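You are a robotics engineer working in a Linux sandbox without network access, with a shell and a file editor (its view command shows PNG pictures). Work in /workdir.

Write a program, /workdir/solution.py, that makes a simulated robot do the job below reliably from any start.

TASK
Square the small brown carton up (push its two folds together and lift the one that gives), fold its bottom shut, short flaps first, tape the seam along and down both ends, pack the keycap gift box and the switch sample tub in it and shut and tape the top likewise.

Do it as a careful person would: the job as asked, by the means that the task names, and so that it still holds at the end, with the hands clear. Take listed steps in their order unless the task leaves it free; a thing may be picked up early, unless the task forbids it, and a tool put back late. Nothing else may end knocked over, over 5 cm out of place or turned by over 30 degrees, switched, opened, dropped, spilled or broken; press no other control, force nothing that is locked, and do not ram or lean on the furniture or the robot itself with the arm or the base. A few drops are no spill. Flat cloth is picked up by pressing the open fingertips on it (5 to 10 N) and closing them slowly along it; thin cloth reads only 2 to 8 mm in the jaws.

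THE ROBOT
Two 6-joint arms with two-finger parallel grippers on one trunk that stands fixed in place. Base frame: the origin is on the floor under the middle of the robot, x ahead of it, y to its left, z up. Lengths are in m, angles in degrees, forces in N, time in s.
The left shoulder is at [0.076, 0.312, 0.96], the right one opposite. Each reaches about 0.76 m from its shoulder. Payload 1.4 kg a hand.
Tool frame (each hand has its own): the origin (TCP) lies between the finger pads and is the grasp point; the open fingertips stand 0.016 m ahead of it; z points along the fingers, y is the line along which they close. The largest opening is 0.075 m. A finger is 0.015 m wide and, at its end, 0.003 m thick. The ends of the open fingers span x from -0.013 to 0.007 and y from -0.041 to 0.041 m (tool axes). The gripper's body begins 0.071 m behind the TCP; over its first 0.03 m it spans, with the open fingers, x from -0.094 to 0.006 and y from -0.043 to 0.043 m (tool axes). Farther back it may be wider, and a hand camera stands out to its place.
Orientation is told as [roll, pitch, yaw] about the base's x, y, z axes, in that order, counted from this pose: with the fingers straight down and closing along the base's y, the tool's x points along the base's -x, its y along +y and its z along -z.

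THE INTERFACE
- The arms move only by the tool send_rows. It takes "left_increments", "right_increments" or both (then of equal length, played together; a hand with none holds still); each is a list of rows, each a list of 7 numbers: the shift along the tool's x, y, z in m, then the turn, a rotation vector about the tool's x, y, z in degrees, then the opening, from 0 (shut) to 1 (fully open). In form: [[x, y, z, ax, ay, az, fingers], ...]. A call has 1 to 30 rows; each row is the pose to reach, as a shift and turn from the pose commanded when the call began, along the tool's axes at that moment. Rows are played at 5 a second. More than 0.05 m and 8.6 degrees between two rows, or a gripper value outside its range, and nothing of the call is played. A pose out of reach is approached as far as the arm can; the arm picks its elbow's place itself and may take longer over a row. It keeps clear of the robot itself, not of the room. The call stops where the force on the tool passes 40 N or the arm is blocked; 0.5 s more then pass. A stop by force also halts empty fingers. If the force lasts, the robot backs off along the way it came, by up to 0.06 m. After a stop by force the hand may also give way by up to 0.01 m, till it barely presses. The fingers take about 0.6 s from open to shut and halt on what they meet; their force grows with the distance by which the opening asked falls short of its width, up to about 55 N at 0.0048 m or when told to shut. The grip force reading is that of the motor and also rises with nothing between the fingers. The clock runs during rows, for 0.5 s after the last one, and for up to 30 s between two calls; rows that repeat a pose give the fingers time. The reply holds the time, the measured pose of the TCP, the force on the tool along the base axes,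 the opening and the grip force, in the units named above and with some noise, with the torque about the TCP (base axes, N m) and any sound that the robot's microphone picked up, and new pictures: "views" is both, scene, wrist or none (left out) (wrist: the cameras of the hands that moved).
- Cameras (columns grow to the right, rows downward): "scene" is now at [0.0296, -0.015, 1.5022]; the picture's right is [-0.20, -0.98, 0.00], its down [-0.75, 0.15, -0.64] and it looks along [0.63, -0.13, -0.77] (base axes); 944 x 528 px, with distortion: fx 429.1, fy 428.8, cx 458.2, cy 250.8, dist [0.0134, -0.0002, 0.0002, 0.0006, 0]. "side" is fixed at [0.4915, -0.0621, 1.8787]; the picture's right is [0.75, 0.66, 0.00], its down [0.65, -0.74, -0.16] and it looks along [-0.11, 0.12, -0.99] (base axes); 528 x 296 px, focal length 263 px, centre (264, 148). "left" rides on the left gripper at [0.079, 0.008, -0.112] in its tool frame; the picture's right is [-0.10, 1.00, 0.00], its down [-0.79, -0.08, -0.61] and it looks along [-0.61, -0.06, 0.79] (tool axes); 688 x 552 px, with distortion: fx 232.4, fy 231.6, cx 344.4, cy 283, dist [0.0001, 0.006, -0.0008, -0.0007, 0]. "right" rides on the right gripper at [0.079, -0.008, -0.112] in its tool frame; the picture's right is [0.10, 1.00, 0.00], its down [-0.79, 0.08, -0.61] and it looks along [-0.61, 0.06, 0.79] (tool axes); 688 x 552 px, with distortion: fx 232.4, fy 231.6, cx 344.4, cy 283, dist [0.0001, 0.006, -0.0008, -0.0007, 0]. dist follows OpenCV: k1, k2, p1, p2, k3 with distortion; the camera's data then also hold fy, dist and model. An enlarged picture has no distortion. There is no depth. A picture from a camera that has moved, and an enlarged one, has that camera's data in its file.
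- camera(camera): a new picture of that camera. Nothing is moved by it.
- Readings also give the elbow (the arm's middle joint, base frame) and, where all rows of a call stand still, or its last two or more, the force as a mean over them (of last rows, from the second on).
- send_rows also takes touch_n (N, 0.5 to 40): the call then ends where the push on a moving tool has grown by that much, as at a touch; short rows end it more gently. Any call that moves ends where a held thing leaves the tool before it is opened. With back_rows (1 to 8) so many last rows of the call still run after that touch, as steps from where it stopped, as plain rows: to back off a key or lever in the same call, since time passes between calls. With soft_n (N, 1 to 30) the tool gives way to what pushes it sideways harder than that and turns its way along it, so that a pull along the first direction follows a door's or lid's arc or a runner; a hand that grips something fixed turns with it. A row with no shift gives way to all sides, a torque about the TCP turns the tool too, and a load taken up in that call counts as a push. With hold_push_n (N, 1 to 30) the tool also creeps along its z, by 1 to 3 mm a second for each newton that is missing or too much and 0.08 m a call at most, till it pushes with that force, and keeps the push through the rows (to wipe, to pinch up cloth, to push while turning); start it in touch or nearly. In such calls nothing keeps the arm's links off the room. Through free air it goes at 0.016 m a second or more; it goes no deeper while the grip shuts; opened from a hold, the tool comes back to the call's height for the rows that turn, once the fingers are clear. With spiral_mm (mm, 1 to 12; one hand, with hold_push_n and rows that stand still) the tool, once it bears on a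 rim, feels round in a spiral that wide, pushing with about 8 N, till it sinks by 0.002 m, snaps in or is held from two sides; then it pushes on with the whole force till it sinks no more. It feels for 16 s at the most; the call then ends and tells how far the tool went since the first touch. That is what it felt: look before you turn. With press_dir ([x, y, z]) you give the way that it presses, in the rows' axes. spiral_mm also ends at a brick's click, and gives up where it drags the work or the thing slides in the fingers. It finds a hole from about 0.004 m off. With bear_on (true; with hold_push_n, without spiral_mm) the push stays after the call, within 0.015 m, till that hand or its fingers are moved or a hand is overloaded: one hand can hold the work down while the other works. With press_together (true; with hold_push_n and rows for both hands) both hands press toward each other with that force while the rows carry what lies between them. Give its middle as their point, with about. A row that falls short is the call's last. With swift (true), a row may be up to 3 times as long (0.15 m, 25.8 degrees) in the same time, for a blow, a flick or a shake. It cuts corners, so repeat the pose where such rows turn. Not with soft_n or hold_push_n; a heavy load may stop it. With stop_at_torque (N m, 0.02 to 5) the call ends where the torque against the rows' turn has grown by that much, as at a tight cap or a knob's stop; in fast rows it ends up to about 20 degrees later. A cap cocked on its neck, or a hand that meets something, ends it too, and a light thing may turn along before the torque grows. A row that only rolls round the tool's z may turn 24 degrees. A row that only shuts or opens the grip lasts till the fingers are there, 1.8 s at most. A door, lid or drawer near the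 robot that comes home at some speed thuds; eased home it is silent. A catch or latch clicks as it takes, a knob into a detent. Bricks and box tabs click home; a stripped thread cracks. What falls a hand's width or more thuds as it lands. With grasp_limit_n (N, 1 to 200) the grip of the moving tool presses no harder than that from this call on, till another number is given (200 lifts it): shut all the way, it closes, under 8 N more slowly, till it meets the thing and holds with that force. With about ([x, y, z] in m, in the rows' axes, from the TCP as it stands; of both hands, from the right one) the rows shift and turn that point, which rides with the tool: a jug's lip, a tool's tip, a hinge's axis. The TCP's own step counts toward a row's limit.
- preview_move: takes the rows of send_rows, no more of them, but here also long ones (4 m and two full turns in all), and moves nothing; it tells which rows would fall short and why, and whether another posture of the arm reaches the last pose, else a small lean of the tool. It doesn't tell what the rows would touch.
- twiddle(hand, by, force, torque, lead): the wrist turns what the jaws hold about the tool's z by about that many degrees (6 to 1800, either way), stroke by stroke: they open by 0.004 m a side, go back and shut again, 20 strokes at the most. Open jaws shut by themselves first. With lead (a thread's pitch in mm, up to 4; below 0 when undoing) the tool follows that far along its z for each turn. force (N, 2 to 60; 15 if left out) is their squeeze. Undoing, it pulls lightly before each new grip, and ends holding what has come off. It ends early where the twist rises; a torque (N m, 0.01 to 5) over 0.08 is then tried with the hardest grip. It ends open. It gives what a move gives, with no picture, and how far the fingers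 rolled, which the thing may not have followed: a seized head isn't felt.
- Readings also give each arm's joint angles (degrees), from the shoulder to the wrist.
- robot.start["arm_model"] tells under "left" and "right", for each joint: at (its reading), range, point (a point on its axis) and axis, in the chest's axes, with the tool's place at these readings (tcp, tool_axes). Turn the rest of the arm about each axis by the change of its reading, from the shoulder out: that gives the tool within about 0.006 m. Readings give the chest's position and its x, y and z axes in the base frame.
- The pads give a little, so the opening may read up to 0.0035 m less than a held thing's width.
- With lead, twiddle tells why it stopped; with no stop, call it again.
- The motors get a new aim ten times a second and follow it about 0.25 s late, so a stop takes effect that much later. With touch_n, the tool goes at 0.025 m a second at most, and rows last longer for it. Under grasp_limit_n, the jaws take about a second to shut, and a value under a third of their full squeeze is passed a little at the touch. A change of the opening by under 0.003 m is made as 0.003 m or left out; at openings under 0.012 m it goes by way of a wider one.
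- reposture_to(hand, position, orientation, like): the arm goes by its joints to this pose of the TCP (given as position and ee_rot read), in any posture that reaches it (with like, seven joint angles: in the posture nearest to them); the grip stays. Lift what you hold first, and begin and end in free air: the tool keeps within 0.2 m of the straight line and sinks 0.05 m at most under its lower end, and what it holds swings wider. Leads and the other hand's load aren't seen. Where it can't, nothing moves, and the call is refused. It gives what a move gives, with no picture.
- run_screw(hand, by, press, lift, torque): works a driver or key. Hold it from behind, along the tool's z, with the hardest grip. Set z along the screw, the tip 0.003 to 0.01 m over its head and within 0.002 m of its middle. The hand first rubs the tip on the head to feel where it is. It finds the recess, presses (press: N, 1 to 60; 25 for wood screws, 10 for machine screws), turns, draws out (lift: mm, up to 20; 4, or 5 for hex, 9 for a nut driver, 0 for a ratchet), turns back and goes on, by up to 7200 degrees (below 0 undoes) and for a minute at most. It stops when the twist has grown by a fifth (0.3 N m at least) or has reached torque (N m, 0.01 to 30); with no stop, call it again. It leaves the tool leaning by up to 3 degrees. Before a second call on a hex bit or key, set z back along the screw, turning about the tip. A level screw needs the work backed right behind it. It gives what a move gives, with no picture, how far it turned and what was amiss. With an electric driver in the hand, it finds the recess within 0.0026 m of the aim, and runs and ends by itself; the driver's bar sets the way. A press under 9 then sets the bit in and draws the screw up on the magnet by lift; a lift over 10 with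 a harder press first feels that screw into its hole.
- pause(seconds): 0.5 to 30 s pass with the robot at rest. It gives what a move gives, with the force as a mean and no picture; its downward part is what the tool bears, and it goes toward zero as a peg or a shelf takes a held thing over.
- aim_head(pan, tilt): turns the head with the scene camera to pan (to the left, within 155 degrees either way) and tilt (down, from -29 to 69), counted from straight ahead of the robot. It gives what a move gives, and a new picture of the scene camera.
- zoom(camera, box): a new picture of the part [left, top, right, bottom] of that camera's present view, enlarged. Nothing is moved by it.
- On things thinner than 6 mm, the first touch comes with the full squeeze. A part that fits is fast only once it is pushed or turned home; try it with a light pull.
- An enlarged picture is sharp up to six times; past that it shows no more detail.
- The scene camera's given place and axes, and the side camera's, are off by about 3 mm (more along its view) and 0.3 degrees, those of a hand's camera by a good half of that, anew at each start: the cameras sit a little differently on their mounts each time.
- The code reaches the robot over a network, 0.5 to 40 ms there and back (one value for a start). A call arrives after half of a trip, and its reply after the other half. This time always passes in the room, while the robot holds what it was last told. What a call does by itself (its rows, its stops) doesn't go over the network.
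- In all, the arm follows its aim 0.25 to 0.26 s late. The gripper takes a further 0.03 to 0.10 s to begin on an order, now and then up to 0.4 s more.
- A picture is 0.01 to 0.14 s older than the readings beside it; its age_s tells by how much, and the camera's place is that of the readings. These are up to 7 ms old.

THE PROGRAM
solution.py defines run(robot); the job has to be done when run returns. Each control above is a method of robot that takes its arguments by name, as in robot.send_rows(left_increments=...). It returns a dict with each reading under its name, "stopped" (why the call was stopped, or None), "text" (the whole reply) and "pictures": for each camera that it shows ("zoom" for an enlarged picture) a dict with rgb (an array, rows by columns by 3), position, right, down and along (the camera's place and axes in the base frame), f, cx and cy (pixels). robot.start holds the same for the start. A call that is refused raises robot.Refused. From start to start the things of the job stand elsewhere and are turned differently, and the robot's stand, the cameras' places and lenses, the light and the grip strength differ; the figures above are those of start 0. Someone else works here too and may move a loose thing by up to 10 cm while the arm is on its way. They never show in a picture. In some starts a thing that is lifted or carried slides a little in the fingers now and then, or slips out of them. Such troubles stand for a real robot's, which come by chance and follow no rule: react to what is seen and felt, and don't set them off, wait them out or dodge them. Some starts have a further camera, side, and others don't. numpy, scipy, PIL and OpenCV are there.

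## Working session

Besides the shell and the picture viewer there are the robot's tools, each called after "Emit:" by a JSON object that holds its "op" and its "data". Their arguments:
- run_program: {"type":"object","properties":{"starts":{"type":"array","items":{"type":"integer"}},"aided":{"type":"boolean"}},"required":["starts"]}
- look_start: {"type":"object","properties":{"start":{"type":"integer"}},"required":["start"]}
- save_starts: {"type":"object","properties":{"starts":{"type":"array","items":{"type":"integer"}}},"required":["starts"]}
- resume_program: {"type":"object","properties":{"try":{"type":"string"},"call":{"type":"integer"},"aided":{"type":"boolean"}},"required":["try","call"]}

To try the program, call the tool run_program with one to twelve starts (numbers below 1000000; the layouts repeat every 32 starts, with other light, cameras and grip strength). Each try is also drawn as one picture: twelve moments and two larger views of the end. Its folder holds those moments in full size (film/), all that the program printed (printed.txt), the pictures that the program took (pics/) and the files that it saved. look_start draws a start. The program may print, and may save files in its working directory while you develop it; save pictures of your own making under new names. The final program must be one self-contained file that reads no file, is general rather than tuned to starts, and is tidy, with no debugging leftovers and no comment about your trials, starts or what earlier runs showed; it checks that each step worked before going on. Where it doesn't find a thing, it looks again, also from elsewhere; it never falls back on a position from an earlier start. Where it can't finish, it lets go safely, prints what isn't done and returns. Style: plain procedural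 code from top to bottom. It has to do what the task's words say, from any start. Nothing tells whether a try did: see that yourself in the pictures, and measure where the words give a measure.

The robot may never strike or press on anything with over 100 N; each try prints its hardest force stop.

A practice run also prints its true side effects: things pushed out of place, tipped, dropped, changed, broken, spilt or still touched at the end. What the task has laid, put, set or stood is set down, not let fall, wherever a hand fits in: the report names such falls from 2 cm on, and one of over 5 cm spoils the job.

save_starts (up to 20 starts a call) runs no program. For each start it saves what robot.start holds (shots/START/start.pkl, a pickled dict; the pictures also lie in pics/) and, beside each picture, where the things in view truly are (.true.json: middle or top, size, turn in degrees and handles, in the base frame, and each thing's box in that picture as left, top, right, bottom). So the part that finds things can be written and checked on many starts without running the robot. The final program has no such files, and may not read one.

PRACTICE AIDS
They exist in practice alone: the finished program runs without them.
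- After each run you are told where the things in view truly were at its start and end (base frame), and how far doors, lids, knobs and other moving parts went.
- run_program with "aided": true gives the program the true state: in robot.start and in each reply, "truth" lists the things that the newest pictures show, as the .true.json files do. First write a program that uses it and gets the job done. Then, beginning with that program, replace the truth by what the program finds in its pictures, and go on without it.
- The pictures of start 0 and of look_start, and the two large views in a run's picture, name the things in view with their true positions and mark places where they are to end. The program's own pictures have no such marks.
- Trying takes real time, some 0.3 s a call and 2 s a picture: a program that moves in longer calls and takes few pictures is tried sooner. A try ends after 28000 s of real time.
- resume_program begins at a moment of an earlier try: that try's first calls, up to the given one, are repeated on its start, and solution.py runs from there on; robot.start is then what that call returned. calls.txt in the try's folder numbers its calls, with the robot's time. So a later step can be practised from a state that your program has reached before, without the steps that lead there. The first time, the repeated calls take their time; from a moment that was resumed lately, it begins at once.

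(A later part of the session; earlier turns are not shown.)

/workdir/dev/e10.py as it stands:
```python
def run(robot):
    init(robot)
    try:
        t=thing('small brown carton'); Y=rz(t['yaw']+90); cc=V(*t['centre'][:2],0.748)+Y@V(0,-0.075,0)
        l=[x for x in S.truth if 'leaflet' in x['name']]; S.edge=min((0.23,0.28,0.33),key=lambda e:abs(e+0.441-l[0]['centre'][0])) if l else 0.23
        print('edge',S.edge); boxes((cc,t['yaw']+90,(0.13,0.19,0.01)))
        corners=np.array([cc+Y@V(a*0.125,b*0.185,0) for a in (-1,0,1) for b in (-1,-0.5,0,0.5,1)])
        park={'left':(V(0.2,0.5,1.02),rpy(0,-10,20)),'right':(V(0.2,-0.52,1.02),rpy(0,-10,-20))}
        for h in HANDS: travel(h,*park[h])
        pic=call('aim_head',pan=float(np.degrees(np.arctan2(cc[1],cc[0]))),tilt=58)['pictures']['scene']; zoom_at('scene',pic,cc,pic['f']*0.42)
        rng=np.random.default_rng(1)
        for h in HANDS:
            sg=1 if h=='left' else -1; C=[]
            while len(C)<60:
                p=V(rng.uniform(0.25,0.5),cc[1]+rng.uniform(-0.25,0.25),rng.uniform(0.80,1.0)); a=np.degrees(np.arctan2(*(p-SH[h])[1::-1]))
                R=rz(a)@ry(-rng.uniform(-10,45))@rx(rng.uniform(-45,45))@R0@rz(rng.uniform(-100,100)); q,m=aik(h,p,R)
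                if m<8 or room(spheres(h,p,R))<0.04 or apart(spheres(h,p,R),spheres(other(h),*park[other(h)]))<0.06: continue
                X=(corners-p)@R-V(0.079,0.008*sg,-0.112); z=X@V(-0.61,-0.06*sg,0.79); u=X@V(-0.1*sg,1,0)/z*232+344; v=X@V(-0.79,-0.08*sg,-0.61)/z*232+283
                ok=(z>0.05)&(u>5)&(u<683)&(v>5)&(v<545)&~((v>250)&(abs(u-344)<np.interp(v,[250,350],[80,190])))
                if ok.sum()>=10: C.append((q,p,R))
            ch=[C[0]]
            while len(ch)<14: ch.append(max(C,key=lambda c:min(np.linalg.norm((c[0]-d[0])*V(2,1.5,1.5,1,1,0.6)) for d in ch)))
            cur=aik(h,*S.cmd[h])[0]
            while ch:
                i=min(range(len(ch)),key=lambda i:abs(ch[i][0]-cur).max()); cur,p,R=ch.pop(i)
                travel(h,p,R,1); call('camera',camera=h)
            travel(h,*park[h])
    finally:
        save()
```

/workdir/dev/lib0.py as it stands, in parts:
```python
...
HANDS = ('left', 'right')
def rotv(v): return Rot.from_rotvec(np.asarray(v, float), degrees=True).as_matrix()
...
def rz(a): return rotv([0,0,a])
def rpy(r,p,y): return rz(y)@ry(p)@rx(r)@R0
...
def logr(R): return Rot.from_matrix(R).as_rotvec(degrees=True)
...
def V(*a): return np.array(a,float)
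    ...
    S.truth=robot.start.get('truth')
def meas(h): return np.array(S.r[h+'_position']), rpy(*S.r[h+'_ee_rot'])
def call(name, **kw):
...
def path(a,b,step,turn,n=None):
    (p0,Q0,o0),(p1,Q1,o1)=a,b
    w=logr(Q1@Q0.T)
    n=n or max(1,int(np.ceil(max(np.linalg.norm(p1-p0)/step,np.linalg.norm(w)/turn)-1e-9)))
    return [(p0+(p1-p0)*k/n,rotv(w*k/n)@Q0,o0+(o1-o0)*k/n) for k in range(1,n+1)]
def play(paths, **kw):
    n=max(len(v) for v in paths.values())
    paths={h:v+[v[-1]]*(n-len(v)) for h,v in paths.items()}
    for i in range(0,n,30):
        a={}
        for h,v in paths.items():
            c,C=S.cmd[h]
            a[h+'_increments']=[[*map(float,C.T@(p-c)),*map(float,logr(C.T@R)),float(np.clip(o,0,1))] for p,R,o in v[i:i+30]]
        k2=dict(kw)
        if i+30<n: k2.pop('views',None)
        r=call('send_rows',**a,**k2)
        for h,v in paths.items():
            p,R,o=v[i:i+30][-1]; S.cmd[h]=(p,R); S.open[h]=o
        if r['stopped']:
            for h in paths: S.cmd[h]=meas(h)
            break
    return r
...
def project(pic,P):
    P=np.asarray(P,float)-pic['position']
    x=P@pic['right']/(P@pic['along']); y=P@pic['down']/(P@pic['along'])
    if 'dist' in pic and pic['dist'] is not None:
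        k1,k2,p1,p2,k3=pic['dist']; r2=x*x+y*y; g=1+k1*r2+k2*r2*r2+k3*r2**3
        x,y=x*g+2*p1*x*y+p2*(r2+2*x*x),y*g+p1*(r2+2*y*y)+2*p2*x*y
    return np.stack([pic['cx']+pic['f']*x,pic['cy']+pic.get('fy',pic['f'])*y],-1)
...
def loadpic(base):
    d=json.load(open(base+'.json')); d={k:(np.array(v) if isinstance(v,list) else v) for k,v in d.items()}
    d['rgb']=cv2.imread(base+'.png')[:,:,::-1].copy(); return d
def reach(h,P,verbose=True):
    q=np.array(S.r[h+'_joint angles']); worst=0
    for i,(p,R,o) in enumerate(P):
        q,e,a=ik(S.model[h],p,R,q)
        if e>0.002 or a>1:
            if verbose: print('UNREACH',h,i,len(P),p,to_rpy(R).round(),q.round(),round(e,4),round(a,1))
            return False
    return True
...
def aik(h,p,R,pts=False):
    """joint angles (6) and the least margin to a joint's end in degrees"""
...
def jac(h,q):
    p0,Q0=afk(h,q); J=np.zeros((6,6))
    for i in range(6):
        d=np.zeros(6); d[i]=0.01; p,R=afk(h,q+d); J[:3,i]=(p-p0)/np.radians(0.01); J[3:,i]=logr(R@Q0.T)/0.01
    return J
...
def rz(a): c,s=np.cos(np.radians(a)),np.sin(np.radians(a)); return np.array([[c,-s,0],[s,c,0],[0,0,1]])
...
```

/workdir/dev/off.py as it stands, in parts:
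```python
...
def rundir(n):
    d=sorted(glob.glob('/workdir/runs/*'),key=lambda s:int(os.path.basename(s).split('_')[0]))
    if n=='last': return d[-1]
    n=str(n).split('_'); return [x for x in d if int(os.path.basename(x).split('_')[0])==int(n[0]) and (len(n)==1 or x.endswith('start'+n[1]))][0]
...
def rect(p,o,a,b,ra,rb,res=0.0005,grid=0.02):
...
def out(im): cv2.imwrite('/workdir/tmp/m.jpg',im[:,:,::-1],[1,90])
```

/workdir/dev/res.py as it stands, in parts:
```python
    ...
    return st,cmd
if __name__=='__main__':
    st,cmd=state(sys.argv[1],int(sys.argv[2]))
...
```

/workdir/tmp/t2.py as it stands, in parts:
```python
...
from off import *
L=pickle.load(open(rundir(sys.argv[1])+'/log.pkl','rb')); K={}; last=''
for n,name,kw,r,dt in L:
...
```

```bash
cd /workdir/dev; cat > cal.py <<'E'
from off import *
import sys
def views(run):
    d=rundir(run); L=pickle.load(open(d+'/log.pkl','rb')); out=[]; last=None
    cams=[l for l in L if l[1]=='camera']; fs=sorted(f for f in glob.glob(d+'/pics/*.png') if not os.path.basename(f).startswith('000') and ('left' in f[-10:] or 'right' in f[-10:]))
    prev={}
    for l in L:
        if l[1]=='send_rows': last=l[3]
        if l[1]=='camera':
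            p=loadpic(fs[len(out)][:-4]); h=l[2]['camera']; p.update(h=h,p=np.array(last[h+'_position']),R=rpy(*last[h+'_ee_rot']),q=np.delete(last[h+'_joint angles'],2)); out.append(p)
    ref=loadpic(glob.glob(d+'/pics/*zoom.png')[0][:-4]); T=[t for t in L[2][3].get('truth') or L[3][3]['truth'] if t['name']=='small brown carton'][0]
    return ref,out,T
def ground(T,edge,res):
    Y=rz(T['yaw']+90); A=V(*T['centre'][:2],0)+Y@V(0,0.11,0)
    x,y=np.meshgrid(np.arange(edge+0.004,edge+0.36,res),np.arange(-0.33,0.33,res)+A[1]-0.185,indexing='ij'); P=np.dstack([x,y,0*x])
    L=(P-A)@Y; s=-L[...,1]; on=(abs(L[...,0])<0.127)&(s>0)&(s<0.372)
    P[...,2]=np.where(on,np.interp(s,[0,0.15,0.1501,0.37],[0.747,0.752,0.7527,0.7527]),0.74)
    return P,on,(x<edge+0.34)|on
def moved(v,d):
    Q=rotv(d[3:]); w=dict(v); w['position']=v['p']+d[:3]+Q@(v['position']-v['p'])
    for k in ('right','down','along'): w[k]=Q@v[k]
    return w
def ortho(v,P):
    u=project(v,P).astype(np.float32); H,W=v['rgb'].shape[:2]
    ok=((P-v['position'])@v['along']>0.03)&(u[...,0]>2)&(u[...,0]<W-3)&(u[...,1]>2)&(u[...,1]<H-3)
    if 'h' in v: ok&=~((u[...,1]>235)&(abs(u[...,0]-344)<np.interp(u[...,1],[235,350,440,470],[100,215,200,140])))
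    if 'log' not in v: v['log']=np.log(cv2.GaussianBlur(v['rgb'].astype(np.float32),(0,0),0.6 if 'h' in v else 1.2)+8)
    I=cv2.remap(v['log'],u[...,0],u[...,1],cv2.INTER_LINEAR)
    return I,ok
def band(I,ok,s):
    w=ok.astype(np.float32)[...,None]; g=lambda a,k:cv2.GaussianBlur(a*w,(0,0),k)/(cv2.GaussianBlur(w,(0,0),k)[...,None]+1e-4)
    F=np.dstack([I[...,1],3*(I[...,0]-I[...,1]),2*(I[...,1]-I[...,2])]).astype(np.float32)
    B=g(F,s)-g(F,3*s); return B/np.sqrt(g(np.repeat((B*B).sum(2,keepdims=True),3,2),4*s)+0.02**2)
def step(ref,v,P,valid,d,s):
    A,oa=ortho(ref,P); w=moved(v,d); B,ob=ortho(w,P); v['log']=w['log']; ok=oa&ob&valid
    r=P-w['position']; ok&=-r[...,2]/np.linalg.norm(r,axis=2)>0.3
    A=band(A,ok,s); B=band(B,ok,s); res=P[1,0,0]-P[0,0,0]; gx,gy=[(np.gradient(A,axis=k)+np.gradient(B,axis=k))/2/res for k in (0,1)]
    sel=cv2.erode(ok.astype(np.uint8),np.ones((5,5),np.uint8))>0; sel[1::2]=False; sel[:,1::2]=False
    r=r[sel]; X=P[sel]-v['p']-d[:3]; D=[np.broadcast_to(e,r.shape) for e in np.eye(3)]+[np.cross(e,X)*np.pi/180 for e in np.eye(3)]
    D=np.stack([m[:,:2]-r[:,:2]*(m[:,2]/r[:,2])[:,None] for m in D],2)
    J=gx[sel][:,:,None]*D[:,None,0]+gy[sel][:,:,None]*D[:,None,1]; e=(B-A)[sel]
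    wt=1/(1+cv2.GaussianBlur(((A-B)**2).sum(2),(0,0),2*s)[sel]/0.3)**2
    J=(J*np.sqrt(wt)[:,None,None]).reshape(-1,6); e2=(e*np.sqrt(wt)[:,None]).ravel()
    return J.T@J/s**2,J.T@e2/s**2,(A[sel]*B[sel]).sum()/np.sqrt((A[sel]**2).sum()*(B[sel]**2).sum()+1e-9),A,B,ok
def fit(ref,v,T,edge,d0=np.zeros(6),scales=(0.016,0.008,0.004,0.002,0.001)):
    d=d0.copy(); pr=np.diag(1/V(.015,.015,.015,4,4,4)**2)
    for res in scales:
        P,on,valid=ground(T,edge,res/2 if res>0.001 else res); s=2 if res>0.001 else 1.3
        for it in range(8):
            Hs,g,c,A,B,ok=step(ref,v,P,valid,d,s); x=np.linalg.solve(Hs+pr,g-pr@(d-d0)); d[:3]+=x[:3]; d[3:]=logr(rotv(x[3:])@rotv(d[3:]))
            if abs(x[:3]).max()<res/30: break
    return d,c,Hs
if __name__=='__main__':
    run=sys.argv[1]; edge=float(sys.argv[2]); ref,Vs,T=views(run); R=[]
    for v in Vs:
        d,c,Hs=fit(ref,v,T,edge); print(v['h'][0],v['q'].round(),'d',(d[:3]*1000).round(1),d[3:].round(1),'tool',(v['R'].T@d[3:]).round(1),'c',round(c,2),flush=True); R.append((v['h'],v['q'],v['p'],v['R'],d,c,Hs))
    pickle.dump(R,open(f'/workdir/tmp/cal_{run}.pkl','wb'))
E
time python3 cal.py 59_18 0.28
```

```text
l [19. 39. 95. 31. 44. 43.] d [-2.7 -1.7  3.6] [ 0.2 -1.   0. ] tool [ 0.  -0.7  0.7] c 0.49
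l [ 30.  22. 126.  -7.  66.   8.] d [-3.8 -0.7  3.6] [-0.1 -0.9  0.2] tool [-0.3 -0.8  0.4] c 0.71
l [ 64.  25. 106.  16.  97.  -5.] d [-5.3 -3.   3. ] [-0.6 -0.7 -0.1] tool [-0.3 -0.8  0.2] c 0.65
l [ 48.  32.  69.  38.  98. -34.] d [-6.5 -1.6  3. ] [-0.6 -0.9  0.1] tool [-0.9 -0.7 -0. ] c 0.61
l [ 62.  21.  97.  64.  96. -73.] d [-1.2 -6.   2.6] [-0.7 -0.8  0.2] tool [-1.   0.1 -0.4] c 0.79
l [ 70.  37.  62.  78. 116. -82.] d [-4.8 -6.6  1.2] [-0.4 -0.7  0.3] tool [-0.5  0.5 -0.5] c 0.75
l [ 38.  54.  49.  68.  66. -83.] d [ 0.2 -1.8  2.9] [ 0.1 -1.1  0.2] tool [-0.9  0.7  0.3] c 0.55
l [ 24.  31.  73.  65.  41. -49.] d [-1.3 -0.9  1.3] [ 0.2 -1.3  0.2] tool [-1.   0.   0.8] c 0.47
l [  35.   14.  103.   28.   59. -101.] d [-2.   0.1  3.9] [-0.  -0.9  0.3] tool [-0.5  0.7  0.5] c 0.57
l [40. 49. 43. 79. 85. 22.] d [-1.6 -4.4  3.2] [-0.3 -1.1  0.2] tool [-0.1 -1.1 -0. ] c 0.67
l [ 56.  28.  72.  75. 116.  42.] d [-5.9 -8.8  1.5] [-0.5 -1.  -0. ] tool [ 0.2 -1.  -0.4] c 0.76
l [ 66.  46.  74.  31. 117. 100.] d [-4.1 -3.8  3.3] [-0.3 -0.5  0.1] tool [ 0.6 -0.3 -0.1] c 0.69
l [ 43.  26. 107.  15.  90.  66.] d [-3.6 -2.6  3.9] [-0.2 -0.9  0.2] tool [ 0.5 -0.8  0.1] c 0.61
l [ 63.  13. 112.  35. 126. 101.] d [-6.3 -6.5  3.5] [-0.5 -0.6 -0.2] tool [ 0.8 -0.1 -0.2] c 0.56
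r [-47.  16. 108.  76.  53. -26.] d [ 5.  -3.8  8.8] [ 3.8  2.3 -5.7] tool [-2.7 -0.8  6.7] c 0.56
r [-32. -16. 144.  35.  53. -75.] d [-2.2 -3.1  0.6] [ 5.8  2.3 -4.5] tool [-1.3 -1.8  7.4] c 0.59
r [  7. -37. 140.  48.  78. -89.] d [-4.4 -8.3 -3.6] [ 3.9  3.  -4.9] tool [-1.2 -1.3  6.6] c 0.74
r [ 48. -11. 121.  41. 110. -72.] d [ -3.2 -13.8  -7.9] [ 2.7  2.7 -4.4] tool [-2.1 -0.6  5.4] c 0.72
r [ 20.  11.  99.  68.  77. -54.] d [-5.  -9.5  1.8] [ 0.6  3.1 -6.1] tool [-1.8 -0.4  6.6] c 0.76
r [-16.  22.  86.  66.  53. -81.] d [-3.8 -6.9  2.3] [ 3.7  4.  -5.1] tool [-0.9 -1.9  7.2] c 0.48
r [  7.   9. 142. -14.  79. -24.] d [-4.4 -6.8 -3.9] [ 4.8  3.3 -3.4] tool [-1.8  0.8  6.5] c 0.57
r [ 28.   1. 113.  53. 131.  30.] d [-3.1 -5.9 -6.2] [ 3.5 -1.  -4.6] tool [-0.6  2.   5.5] c 0.71
r [ 70.  37.  80.  73. 131. -15.] d [ -2.  -16.3  -7.4] [ 2.  -0.4 -5.4] tool [-1.6  1.5  5.3] c 0.72
r [ 3. 45. 55. 77. 67. 37.] d [ 1.6 -6.2  6.2] [ 1.8  3.7 -5.9] tool [-0.7  1.8  7. ] c 0.65
r [-25.  18. 113.  34.  36.  63.] d [ 3.2 -8.5  9.5] [ 5.3  4.3 -3.3] tool [-0.6  1.9  7.3] c 0.64
r [ 56. -35. 153.  30. 130. 103.] d [ 0.2 -9.1 -6.2] [ 3.5  1.4 -3.2] tool [1.4 0.7 4.7] c 0.65
r [ 57.  10.  96.  79. 132. 107.] d [-0.2 -9.7 -5.8] [ 2.5 -0.7 -5.2] tool [1.9 0.7 5.5] c 0.63
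r [ 44.  44.  59.  79. 135.  94.] d [ 0.7 -9.4 -5.4] [ 2.7 -1.  -4.9] tool [1.7 1.3 5.3] c 0.53
real	0m33.924s
user	0m43.571s
sys	0m1.743s
```

```bash
cd /workdir/dev
(python3 cal.py 59_3 0.23 > ../tmp/c3.txt &  python3 cal.py 59_7 0.33 > ../tmp/c7.txt; wait)
cat > cal2.py <<'E'
from off import *
for run in ('59_18','59_3','59_7'):
    R=pickle.load(open(f'/workdir/tmp/cal_{run}.pkl','rb'))
    for h in HANDS:
        D=[r for r in R if r[0]==h]; 
        def design(r,mode):
            q=aik(h,r[2],r[3])[0]; J=jac(h,q); J[:3]*=np.pi/180
            cols=[J,np.eye(6)[:,:3]]
            if mode>0:
                p,Q=r[2],r[3]; cg=p-0.11*Q[:,2]-0.03*Q[:,0]; W=np.r_[-UP,np.cross(cg-p,-UP)]; tau=jac(h,q).T@W
                cols.append((J*tau)[:,1:])
            return np.hstack(cols)
        for mode in (0,1):
            sig=V(*[.001]*3,*[.2]*3); A=np.vstack([design(r,mode)/sig[:,None] for r in D]); b=np.concatenate([r[4]/sig for r in D]); w=np.ones(len(b))
            pr=np.diag(1/np.r_[[4]*6,[.004]*3,[5]*5][:A.shape[1]]**2)
            for it in range(10):
                x=np.linalg.solve(A.T@(A*w[:,None])+pr,A.T@(b*w)); e=(b-A@x).reshape(-1,6); w=np.repeat(1/(1+(e**2).mean(1)/4),6)
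            e=e*sig; print(run,h,mode,'q',x[:6].round(1),'t',(x[6:9]*1000).round(1),x[9:].round(1),'\n    med res',(np.median(abs(e),0)*V(1000,1000,1000,1,1,1)).round(2),'max',(abs(e).max(0)*V(1000,1000,1000,1,1,1)).round(1),'c',np.round([r[5] for r in D],1) if mode==0 else '')
E
python3 cal2.py
```

```text
59_18 left 0 q [-0.1  0.5  0.1 -1.4  0.4 -0.1] t [-7.6 -1.3  5.5] [] 
    med res [0.95 1.1  0.74 0.13 0.09 0.13] max [3.6 4.  2.5 0.3 0.3 0.3] c [0.5 0.7 0.7 0.6 0.8 0.8 0.6 0.5 0.6 0.7 0.8 0.7 0.6 0.6]
59_18 left 1 q [-0.1  0.9 -0.8 -1.5  0.4 -0.1] t [-7.7 -1.   5.6] [-0.9  2.7  3.3  3.5  0.3] 
    med res [0.73 0.87 0.54 0.07 0.07 0.13] max [3.  3.2 2.3 0.4 0.3 0.3] c 
59_18 right 0 q [-0.7  0.3  0.1  1.1 -1.8  5.7] t [ 2.8 -9.3  1.3] [] 
    med res [1.13 0.82 1.15 0.27 0.17 0.11] max [2.2 2.2 4.4 0.6 0.9 0.3] c [0.6 0.6 0.7 0.7 0.8 0.5 0.6 0.7 0.7 0.6 0.6 0.6 0.6 0.5]
59_18 right 1 q [-0.7  0.5 -0.4  1.  -1.8  5.6] t [ 2.1 -9.4  1.4] [-0.2  1.2  0.8 -8.6  1. ] 
    med res [1.06 1.   1.41 0.18 0.17 0.14] max [2.5 2.  4.2 0.5 0.6 0.4] c 
59_3 left 0 q [-0.5  0.6 -0.   0.3 -0.2  0.1] t [ 2.8  2.2 -0.5] [] 
    med res [0.98 1.98 1.39 0.17 0.07 0.11] max [2.1 3.2 2.9 0.3 0.2 0.3] c [0.5 0.5 0.7 0.6 0.6 0.6 0.6 0.4 0.5 0.8 0.6 0.5 0.6 0.7]
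59_3 left 1 q [-0.4 -0.2 -0.4  0.3 -0.1  0.2] t [ 3.9  2.  -0.7] [1.4 2.3 0.4 1.9 1.9] 
    med res [0.78 1.69 1.2  0.15 0.06 0.12] max [1.9 2.9 3.6 0.2 0.2 0.3] c 
59_3 right 0 q [ 0.  -0.6  1.  -1.5  0.1  0.6] t [-0.1  2.9 -0.8] [] 
    med res [0.97 0.81 0.92 0.18 0.13 0.08] max [2.3 2.1 1.7 0.5 0.4 0.2] c [0.5 0.4 0.6 0.3 0.6 0.7 0.7 0.8 0.7 0.6 0.5 0.7 0.7 0.6]
59_3 right 1 q [ 0.  -1.5  0.8 -1.3  0.1  0.6] t [ 0.8  3.1 -1.9] [1.9 0.6 3.9 0.6 2.1] 
    med res [0.5  0.7  0.74 0.13 0.08 0.09] max [2.2 2.5 1.8 0.4 0.4 0.2] c 
59_7 left 0 q [-0.5  0.4  0.1  3.1 -0.4  3.3] t [19.5  6.3 -0.1] [] 
    med res [0.92 1.44 1.98 0.19 0.29 0.17] max [14.2 21.4 13.2  1.1  2.9  2.4] c [0.3 0.2 0.5 0.5 0.6 0.5 0.6 0.5 0.5 0.5 0.6 0.6 0.1 0.4]
59_7 left 1 q [-0.5  0.2  0.9  3.1 -0.4  3.3] t [19.5  6.5 -0.5] [ 0.4 -3.3  2.2 -1.8 -0.7] 
    med res [0.89 1.45 1.96 0.2  0.28 0.18] max [13.2 21.4 13.6  1.1  2.9  2.4] c 
59_7 right 0 q [-0.6  0.7  0.2  3.5 -0.3 -7.2] t [22.9  8.1  2.5] [] 
    med res [1.9  1.2  1.88 0.42 0.24 0.23] max [11.4  7.7 15.5  9.4  3.6  5.3] c [0.3 0.3 0.4 0.3 0.2 0.4 0.4 0.5 0.5 0.4 0.5 0.  0.3 0.4]
59_7 right 1 q [-0.5  0.1 -0.   3.3 -0.2 -7.1] t [23.8  7.9  3.1] [ 1.3  1.8  3.9  4.  -3.7] 
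    med res [1.89 1.32 1.81 0.43 0.23 0.22] max [11.1  8.9 15.7  9.4  3.4  5.4] c /workdir/dev/cal.py:24: RuntimeWarning: overflow encountered in cast
  u=project(v,P).astype(np.float32); H,W=v['rgb'].shape[:2]
/workdir/dev/cal.py:24: RuntimeWarning: overflow encountered in cast
  u=project(v,P).astype(np.float32); H,W=v['rgb'].shape[:2]
```

```bash
cd /workdir/dev; cat > ../tmp/a.py <<'E'
import sys; sys.path.insert(0,'/workdir/dev')
from cal import *
ims=[]
for run in ('59_7','59_18','59_3'):
    ref,Vs,T=views(run); s=int(run.split('_')[1]); TT={t['name']:t for f in glob.glob(f'/workdir/shots/{s}/pics/*.true.json') for t in json.load(open(f))['things']}
    b=np.array(TT['small brown carton back wall']['centre']); Y=rz(T['yaw']+90)
    for name,p in (('zoom',ref),('start',pic(run,'000_scene'))):
        im=rect(p,V(*b[:2],0.7527),-Y[:,1],Y[:,0],(-0.15,0.15),(-0.15,0.15),0.001,0); 
        cv2.rectangle(im,(40,25),(260,275),(255,0,0),1); cv2.rectangle(im,(40,100),(260,200),(255,0,0),1); ims.append(im[:300,:300])
    print(run,ref['position'],ref['along'],pic(run,'000_scene')['along'],pic(run,'000_scene')['f'])
out(np.hstack(ims))
E
python3 ../tmp/a.py
```

```text
59_7 [ 0.0198 -0.0207  1.4919] [ 0.5058 -0.1593 -0.8478] [ 0.6591  0.1247 -0.7417] 424.8
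59_18 [ 0.0179 -0.0257  1.4919] [ 0.492  -0.1978 -0.8478] [ 0.4535  0.1917 -0.8704] 334.8
59_3 [ 0.0207 -0.0179  1.492 ] [ 0.513  -0.1377 -0.8472] [ 0.4788  0.1254 -0.8689] 456.3
```

View /workdir/tmp/m.jpg

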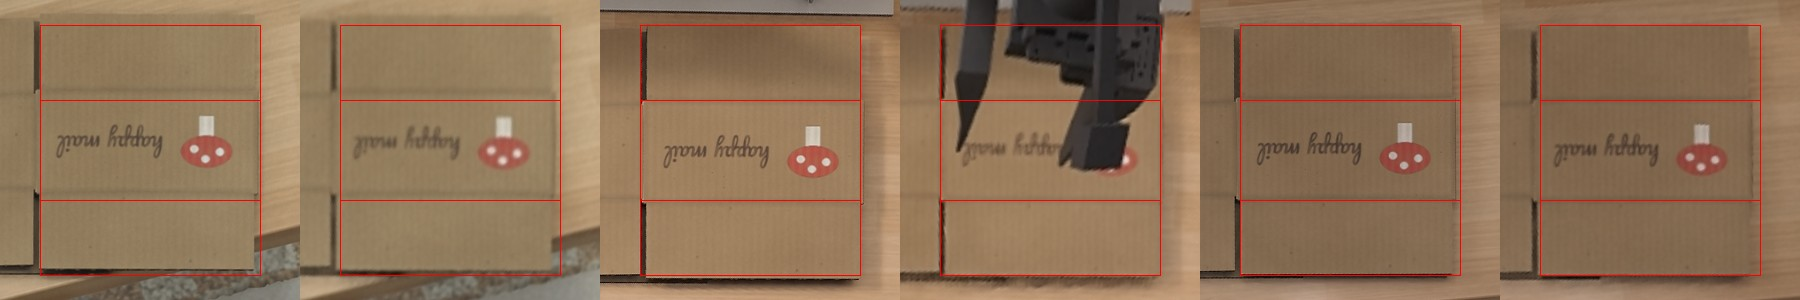

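```bash
cd /workdir/dev; cat > ../tmp/a.py <<'E'
import sys; sys.path.insert(0,'/workdir/dev')
from off import *
for s in range(32):
    L=[t for f in glob.glob(f'/workdir/shots/{s}/pics/*.true.json') for t in json.load(open(f))['things']]; TT={t['name']:t for t in L}
    sh=[t['centre'] for t in L if 'shirt' in t['name'] and abs(t['centre'][2]-0.77)<0.003]; c=TT['small brown carton']; f=lambda n:(lambda t:f"{t['centre'][0]:.3f},{t['centre'][1]:+.3f},{t['yaw']:+4.0f}" if t else '-')(TT.get(n))
    st=pickle.load(open(f'/workdir/shots/{s}/start.pkl','rb'))
    print(s,'edge',sh and round(sh[0][0]-0.156,3),'ly',sh and round(sh[0][1]-0.714,2),'C',f('small brown carton'),'box',f('keycap gift box'),'tub',f('switch sample tub'),'gun',f('teal tape gun'),'f',st['pictures']['scene']['f'],'side' in st['pictures'])
E
python3 ../tmp/a.py; python3 cal.py 59_7 0.385 > ../tmp/c7.txt 2>&1;  python3 cal2.py | tail -8
```

```text
0 edge 0.33 ly -0.15 C 0.525,-0.057,-105 box 0.503,+0.188, -30 tub 0.381,+0.189, +99 gun 0.527,-0.454, +11 f 429.1 True
1 edge 0.28 ly -0.2 C 0.412,-0.117, -70 box 0.540,+0.085, +14 tub 0.390,+0.071,-151 gun - f 402.4 True
2 edge 0.23 ly -0.15 C 0.405,-0.025, -90 box 0.365,+0.177,-178 tub 0.477,+0.259, +26 gun - f 387.9 True
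3 edge 0.23 ly -0.15 C 0.407,-0.033, -95 box 0.382,+0.204,-169 tub 0.513,+0.301, +41 gun 0.473,-0.458,  -2 f 456.3 True
4 edge 0.33 ly -0.15 C 0.505,-0.025, -90 box 0.535,+0.191, -68 tub 0.437,+0.147,-105 gun - f 412.0 True
5 edge 0.33 ly -0.25 C 0.459,-0.102, -75 box 0.511,+0.098,  -6 tub 0.359,+0.152, +39 gun - f 408.3 True
6 edge 0.38 ly -0.3 C 0.492,-0.089, -73 box 0.525,+0.163,-159 tub 0.670,+0.019, +27 gun - f 405.7 True
7 edge 0.38 ly -0.2 C 0.534,-0.090,-104 box 0.633,+0.107,+120 tub 0.523,+0.134, -35 gun 0.649,-0.515,  +4 f 424.8 True
8 edge 0.33 ly -0.25 C 0.505,-0.125, -90 box 0.595,+0.153, +46 tub 0.469,+0.149,-117 gun 0.544,-0.541, +10 f 395.8 True
59_7 left 0 q [-0.5  0.3  0.   3.2 -0.4  3.3] t [19.5  6.2 -1. ] [] 
    med res [0.9  1.3  1.57 0.22 0.26 0.17] max [32.2 21.7  9.8  3.8  7.5  3.3] c [0.5 0.  0.5 0.5 0.5 0.6 0.5 0.5 0.6 0.5 0.6 0.7 0.1 0.4]
59_7 left 1 q [-0.5  0.2  0.7  3.2 -0.4  3.3] t [19.4  6.3 -1.2] [ 0.3 -2.9  1.7 -1.8 -1.2] 
    med res [0.54 1.3  1.43 0.23 0.24 0.17] max [32.2 21.7 10.1  3.9  7.5  3.2] c 
59_7 right 0 q [-0.8  0.7 -0.1  3.8 -0.3 -7.3] t [22.2  8.6  0.8] [] 
    med res [2.15 1.35 2.36 0.4  0.1  0.23] max [16.7 12.  11.3  9.9  5.4  5. ] c [0.4 0.4 0.4 0.4 0.3 0.5 0.5 0.6 0.  0.5 0.4 0.  0.4 0.5]
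59_7 right 1 q [-0.7  0.  -0.6  3.8 -0.2 -7.2] t [23.   8.5  0.6] [ 1.3  2.2  3.9  3.2 -3.7] 
    med res [1.8  1.32 2.1  0.4  0.13 0.23] max [16.4 12.2 11.7  9.9  5.4  5. ] c Traceback (most recent call last):
  File "/workdir/dev/../tmp/a.py", line 5, in <module>
    sh=[t['centre'] for t in L if 'shirt' in t['name'] and abs(t['centre'][2]-0.77)<0.003]; c=TT['small brown carton']; f=lambda n:(lambda t:f"{t['centre'][0]:.3f},{t['centre'][1]:+.3f},{t['yaw']:+4.0f}" if t else '-')(TT.get(n))
                                                                                              ~~^^^^^^^^^^^^^^^^^^^^^^
KeyError: 'small brown carton'
```

```bash
cd /workdir/dev; grep -v -i warn ../tmp/c7.txt | grep '^[lr] ' | cut -c1-120; sed -i "s/c=TT\['small brown carton'\]; //" ../tmp/a.py; python3 ../tmp/a.py | tail -23; python3 -c "
import pickle
for s in (3,7,18):
    st=pickle.load(open(f'/workdir/shots/{s}/start.pkl','rb')); print({k:v for k,v in st.items() if 'chest' in k}, st['arm_model']['left']['point'][0],st['arm_model']['right']['point'][0])"
```

```text
l [ 20.  26.  80.  63.  41. -49.] d [ 7.5 13.3  0.4] [1.4 6.2 2.7] tool [ 1.8  1.  -6.6] c 0.46
l [ 51.  26.  87.  42.  69. -24.] d [-21.    0.3  -5.4] [ 1.6 -3.1  0.5] tool [-3.1  1.   1.3] c 0.03
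l [ 40.  40.  63.  53. 113.  -7.] d [ 9.8 15.3 -7. ] [-0.1  2.9  3. ] tool [ 0.9  3.3 -2.4] c 0.48
l [ 70.  48.  42.  78. 124.   5.] d [16.3 18.6 -7.8] [1.4 1.2 3.1] tool [-0.3  3.2 -1.7] c 0.53
l [47. 66. 29. 57. 99. 57.] d [12.6 16.5 -9.3] [1.2 3.2 3.3] tool [-3.1  1.8 -3.1] c 0.54
l [ 70.  62.  51.  28. 136.  91.] d [23.2 11.5 -9.5] [0.5 1.5 1.5] tool [-2.1 -0.  -0.6] c 0.65
l [ 53.  27.  85.  52. 126.  70.] d [15.2 14.5 -7.7] [0.3 1.4 3. ] tool [-2.5  1.  -2. ] c 0.55
l [ 61.   9. 118.  35. 126. 101.] d [18.5 17.7 -7.7] [0.9 1.6 2.7] tool [-2.9 -0.5 -1.4] c 0.55
l [23. 31. 76. 64. 69. 56.] d [11.3 10.6  1.4] [1.3 4.6 4. ] tool [-2.5  1.6 -5.4] c 0.59
l [ 54.  23. 104.  17. 121.  -2.] d [ 13.3  17.1 -10.8] [0.5 2.9 2.4] tool [ 0.4  3.4 -1.6] c 0.46
l [ 33.  19. 123.  -6.  93.  26.] d [ 11.1  14.1 -10.4] [-0.5  4.5  2.6] tool [-1.5  3.4 -3.6] c 0.62
l [ 73.  44.  77.  36. 137. -51.] d [ 20.1  19.9 -10.6] [0.9 1.3 2.5] tool [ 2.1  1.8 -1. ] c 0.7
l [ 48.  50.  50.  72.  81. -86.] d [12.1 -0.8  3.9] [1.9 5.5 2.7] tool [ 4.7 -2.1 -3.8] c 0.14
l [ 35.  31. 121.  -6.  47. -66.] d [  8.   -1.2 -19.3] [-1.8  1.6 -0.9] tool [ 0.9 -2.4 -0.6] c 0.37
r [-37.  -9. 132.  54.  40. -16.] d [14.3 11.1 -1. ] [-0.9 -1.   3.4] tool [-0.5  1.6 -3.2] c 0.38
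r [ 26.  14.  96.  68.  76. -54.] d [15.9 -1.  -2.1] [-1.6  1.9  5.9] tool [-2.8  2.5 -5.2] c 0.42
r [ 51.  -8. 119.  40. 110. -73.] d [ 19.   -1.1 -10.2] [-7.7  1.8  5.4] tool [-4.3  1.6 -8.4] c 0.41
r [ 14. -36. 139.  48.  79. -90.] d [13.9  6.3 -5.2] [-4.4  2.1  5.5] tool [-4.3  0.7 -5.9] c 0.39
r [-12.  22.  87.  66.  52. -81.] d [15.3  6.3  0.9] [-0.7 -0.1  4.9] tool [-2.8  0.6 -4. ] c 0.32
r [ 42.  44.  73.  59. 118. -77.] d [19.6 -1.8 -5. ] [-5.1  5.7  5.7] tool [-4.   0.6 -8.7] c 0.49
r [ 72.  42.  71.  76. 131. -17.] d [28.3 -5.7  1.2] [-8.5  3.9  4.8] tool [-1.4  3.6 -9.7] c 0.47
r [ 49.  13.  92.  68. 119.   6.] d [ 18.3 -11.7   2.7] [-6.2  4.8  5.8] tool [ 0.1  4.1 -8.9] c 0.55
r [  5. -17. 127.  44. 117.  24.] d [ -5.6 -12.3 -10.2] [2.7 2.  2. ] tool [-2.7  2.6 -1.2] c 0.04
r [ -9.   7. 106.  59.  69.  81.] d [ 1.5  8.2 -1. ] [-0.9  1.7  6.1] tool [ 3.6  0.2 -5.2] c 0.45
r [ 40.  31.  88.  31. 120.  87.] d [  8.1 -10.  -15.9] [-7.5  4.6  5.4] tool [ 4.2  0.6 -9.4] c 0.4
r [ 60. -28. 150.  27. 130. 103.] d [ -1.5 -12.7  -2.2] [ 0.7  0.6 -0.9] tool [0.5 0.1 1.1] c 0.01
r [-5. 37. 64. 76. 96. 14.] d [6.6 1.1 2.8] [0.  4.1 6. ] tool [ 0.8  3.3 -6.4] c 0.43
r [ 11.  10. 140. -14.  79. -24.] d [ 14.3  -6.6 -10.9] [-4.8  2.3  4.9] tool [-2.   3.9 -5.7] c 0.51
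9 edge 0.33 ly -0.25 C - box 0.455,+0.164,-170 tub 0.575,+0.036, +82 gun - f 439.3 True
10 edge 0.33 ly -0.1 C 0.446,-0.005, -85 box 0.473,+0.261,+171 tub 0.609,+0.171, +23 gun - f 345.7 True
11 edge 0.33 ly -0.15 C - box 0.583,+0.149,-166 tub 0.447,+0.144,  -8 gun - f 407.9 True
12 edge 0.33 ly -0.3 C 0.474,-0.109, -98 box 0.605,+0.106, +85 tub 0.490,+0.088,-166 gun - f 428.3 True
13 edge 0.28 ly -0.3 C 0.442,-0.211, -94 box 0.478,+0.118, +12 tub 0.404,+0.019,-163 gun - f 405.4 True
14 edge 0.23 ly -0.25 C 0.405,-0.125, -90 box 0.445,+0.097,-132 tub 0.281,+0.104,+153 gun 0.444,-0.541, +10 f 428.3 True
15 edge 0.38 ly -0.3 C 0.528,-0.202, -98 box 0.555,+0.028,+103 tub 0.497,+0.143, -79 gun - f 330.3 True
16 edge 0.23 ly -0.3 C 0.381,-0.238, -84 box 0.400,-0.067,+170 tub 0.543,-0.009, -24 gun 0.462,-0.605,  -3 f 403.1 True
17 edge 0.28 ly -0.25 C 0.455,-0.125, -90 box 0.540,+0.149,-149 tub 0.587,+0.027,+156 gun 0.494,-0.541, +10 f 341.3 True
18 edge 0.28 ly -0.2 C 0.476,-0.118, -89 box 0.510,+0.196,-162 tub 0.338,+0.175,+173 gun 0.554,-0.506,  +3 f 334.8 True
19 edge 0.23 ly -0.2 C 0.435,-0.097, -88 box 0.432,+0.155,+126 tub 0.293,+0.189, +29 gun - f 420.1 True
20 edge 0.33 ly -0.25 C 0.505,-0.125, -90 box 0.416,+0.146,  +9 tub 0.590,+0.040, +36 gun - f 423.4 True
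21 edge [] ly [] C - box 0.541,+0.070,-154 tub 0.407,+0.069,-164 gun - f 459.4 True
22 edge 0.33 ly -0.25 C 0.497,-0.070, -72 box 0.467,+0.147,+178 tub 0.680,+0.023,+140 gun - f 347.5 True
23 edge 0.28 ly -0.1 C 0.455,+0.025, -90 box 0.380,+0.306,+168 tub 0.421,+0.221, -16 gun 0.494,-0.391, +10 f 462.6 True
24 edge 0.38 ly -0.3 C 0.495,-0.178, -72 box 0.602,+0.100, +96 tub 0.494,+0.098, +42 gun - f 375.9 True
25 edge 0.23 ly -0.25 C 0.406,-0.117, -84 box 0.427,+0.109, -72 tub 0.334,+0.075, -85 gun 0.457,-0.563,  +8 f 445.4 True
26 edge 0.28 ly -0.3 C 0.483,-0.162, -85 box 0.346,+0.038, -98 tub 0.455,+0.142, +70 gun - f 425.2 True
27 edge 0.28 ly -0.15 C 0.384,-0.023, -84 box 0.385,+0.183, +59 tub 0.547,+0.151,-153 gun 0.492,-0.451,  -2 f 371.4 True
28 edge 0.38 ly -0.2 C 0.501,-0.103, -68 box 0.573,+0.173,  +3 tub 0.502,+0.091, +15 gun 0.568,-0.491, +10 f 379.2 True
29 edge 0.28 ly -0.25 C 0.438,-0.132, -93 box 0.434,+0.082, +84 tub 0.636,+0.043, -69 gun 0.472,-0.571,  +4 f 412.7 True
30 edge 0.23 ly -0.15 C 0.353,-0.050, -72 box 0.328,+0.211,+102 tub 0.520,+0.062, +52 gun - f 378.0 True
31 edge 0.38 ly -0.3 C 0.486,-0.192, -90 box 0.556,+0.095, +47 tub 0.489,-0.021,+127 gun - f 385.4 True
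{'chest position': [0.0002, -0.0, 0.9599], 'chest axes': [[1.0, -0.0002, 0.0], [0.0002, 1.0, 0.0], [0.0, 0.0, 1.0]]} [0.06, 0.3, -0.0409] [0.06, -0.3, -0.0409]
{'chest position': [-0.0, 0.0002, 0.9598], 'chest axes': [[1.0, -0.0002, 0.0], [0.0002, 1.0, 0.0], [0.0, 0.0, 1.0]]} [0.06, 0.3, -0.0409] [0.06, -0.3, -0.0409]
{'chest position': [0.0002, 0.0001, 0.96], 'chest axes': [[1.0, -0.0002, 0.0], [0.0002, 1.0, 0.0], [0.0, 0.0, 1.0]]} [0.06, 0.3, -0.0409] [0.06, -0.3, -0.0409]
```

```bash
cd /workdir/dev
cat > ../tmp/a.py <<'E'
import sys; sys.path.insert(0,'/workdir/dev')
from off import *
for run in ('59_18','59_3','59_7'):
    d=rundir(run); L=pickle.load(open(d+'/log.pkl','rb')); s=int(run.split('_')[1]); st=pickle.load(open(f'/workdir/shots/{s}/start.pkl','rb'))
    for h in HANDS:
        p,R=np.array(st[h+'_position']),rpy(*st[h+'_ee_rot']); D=[]
        for n,name,kw,r,dt in L:
            w=kw.get(h+'_increments')
            if not w: continue
            q0=aik(h,p+R@w[-2][:3],R@rotv(w[-2][3:6]))[0] if len(w)>1 else aik(h,p,R)[0]
            p,R=p+R@w[-1][:3],R@rotv(w[-1][3:6]); q=aik(h,p,R)[0]; pm,Rm=np.array(r[h+'_position']),rpy(*r[h+'_ee_rot'])
            cg=p-0.11*R[:,2]-0.03*R[:,0]; tau=jac(h,q).T@np.r_[-UP,np.cross(cg-p,-UP)]
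            D.append((aik(h,pm,Rm)[0]-q,np.sign(q-q0),tau,pm-p,np.delete(r[h+'_joint angles'],2)-aik(h,pm,Rm)[0]))
        e,sg,tau,dp,dq=map(np.array,zip(*D)); o=f'{run} {h[0]} dp mean {(dp.mean(0)*1000).round(1)} sd {(dp.std(0)*1000).round(1)} |'
        for j in range(6):
            A=np.c_[sg[:,j],np.ones(len(e))]; x=np.linalg.lstsq(A,e[:,j],rcond=None)[0]; o+=f' j{j+1}: {x[0]:.2f}s{x[1]:+.2f}±{(e[:,j]-A@x).std():.2f}'
        print(o); print('   model vs joints',dq.mean(0).round(2),dq.std(0).round(2))
E
python3 ../tmp/a.py
```

```text
59_18 l dp mean [0.2 0.1 0.5] sd [0.5 0.7 1.1] | j1: -0.02s-0.02±0.09 j2: -0.12s+0.01±0.20 j3: -0.06s-0.15±0.26 j4: -0.06s+0.13±0.23 j5: -0.12s+0.04±0.12 j6: -0.24s+0.05±0.15
   model vs joints [-0.02  0.01  0.02 -0.03 -0.01 -0.  ] [0.02 0.05 0.07 0.07 0.03 0.04]
59_18 r dp mean [-0.6  0.2 -0.1] sd [0.9 0.9 1. ] | j1: -0.05s+0.03±0.25 j2: -0.01s-0.15±0.32 j3: -0.03s+0.07±0.42 j4: -0.06s+0.02±0.36 j5: -0.20s+0.03±0.24 j6: -0.24s-0.07±0.24
   model vs joints [ 0.   -0.02  0.04 -0.04  0.    0.01] [0.04 0.05 0.07 0.08 0.04 0.06]
59_3 l dp mean [-0.6 -0.1  0.1] sd [0.6 0.8 0.8] | j1: -0.03s+0.12±0.15 j2: -0.16s-0.14±0.20 j3: -0.20s+0.21±0.17 j4: -0.20s-0.08±0.21 j5: -0.26s+0.05±0.17 j6: -0.14s+0.13±0.14
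   model vs joints [ 0.    0.    0.02 -0.   -0.   -0.02] [0.03 0.05 0.07 0.07 0.06 0.06]
59_3 r dp mean [ 0.6 -0.1  0.3] sd [1.  0.8 0.9] | j1: -0.04s-0.06±0.22 j2: 0.04s+0.08±0.30 j3: -0.13s-0.17±0.37 j4: 0.00s-0.00±0.24 j5: -0.20s-0.05±0.15 j6: -0.10s-0.06±0.23
   model vs joints [-0.01 -0.02  0.02 -0.   -0.01 -0.01] [0.04 0.06 0.06 0.06 0.04 0.04]
59_7 l dp mean [ 0.4 -0.1  0.3] sd [1.4 0.9 1.2] | j1: -0.04s-0.05±0.16 j2: -0.18s-0.10±0.42 j3: -0.21s+0.03±0.67 j4: -0.21s-0.05±0.40 j5: -0.15s-0.02±0.16 j6: -0.18s-0.00±0.20
   model vs joints [-0.01 -0.03  0.05 -0.04  0.01  0.  ] [0.03 0.06 0.1  0.07 0.04 0.04]
59_7 r dp mean [-0.1  0.3  0.2] sd [1.  1.2 0.9] | j1: 0.01s+0.10±0.27 j2: 0.01s+0.04±0.25 j3: 0.01s-0.14±0.42 j4: -0.22s+0.17±0.32 j5: -0.13s+0.02±0.25 j6: 0.01s+0.09±0.40
   model vs joints [-0.01 -0.    0.03 -0.04  0.   -0.  ] [0.04 0.04 0.05 0.06 0.04 0.06]
```

```bash
cd /workdir/dev; cat > ../tmp/a.py <<'E'
import sys; sys.path.insert(0,'/workdir/dev')
from off import *
ims=[]
for s in range(32):
    L=[t for f in glob.glob(f'/workdir/shots/{s}/pics/*.true.json') for t in json.load(open(f))['things']]; TT={t['name']:t for t in L}
    p=loadpic(f'/workdir/shots/{s}/pics/000_scene')
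    im=rect(p,V(0,0,0.745),V(0,-1,0),V(1,0,0),(-0.5,0.8),(0.15,0.8),0.0036,0); ims.append(im[:180,:360])
out(np.vstack([np.hstack(ims[i:i+4]) for i in range(0,32,4)]))
E
python3 ../tmp/a.py
```

```text
(no output)
```

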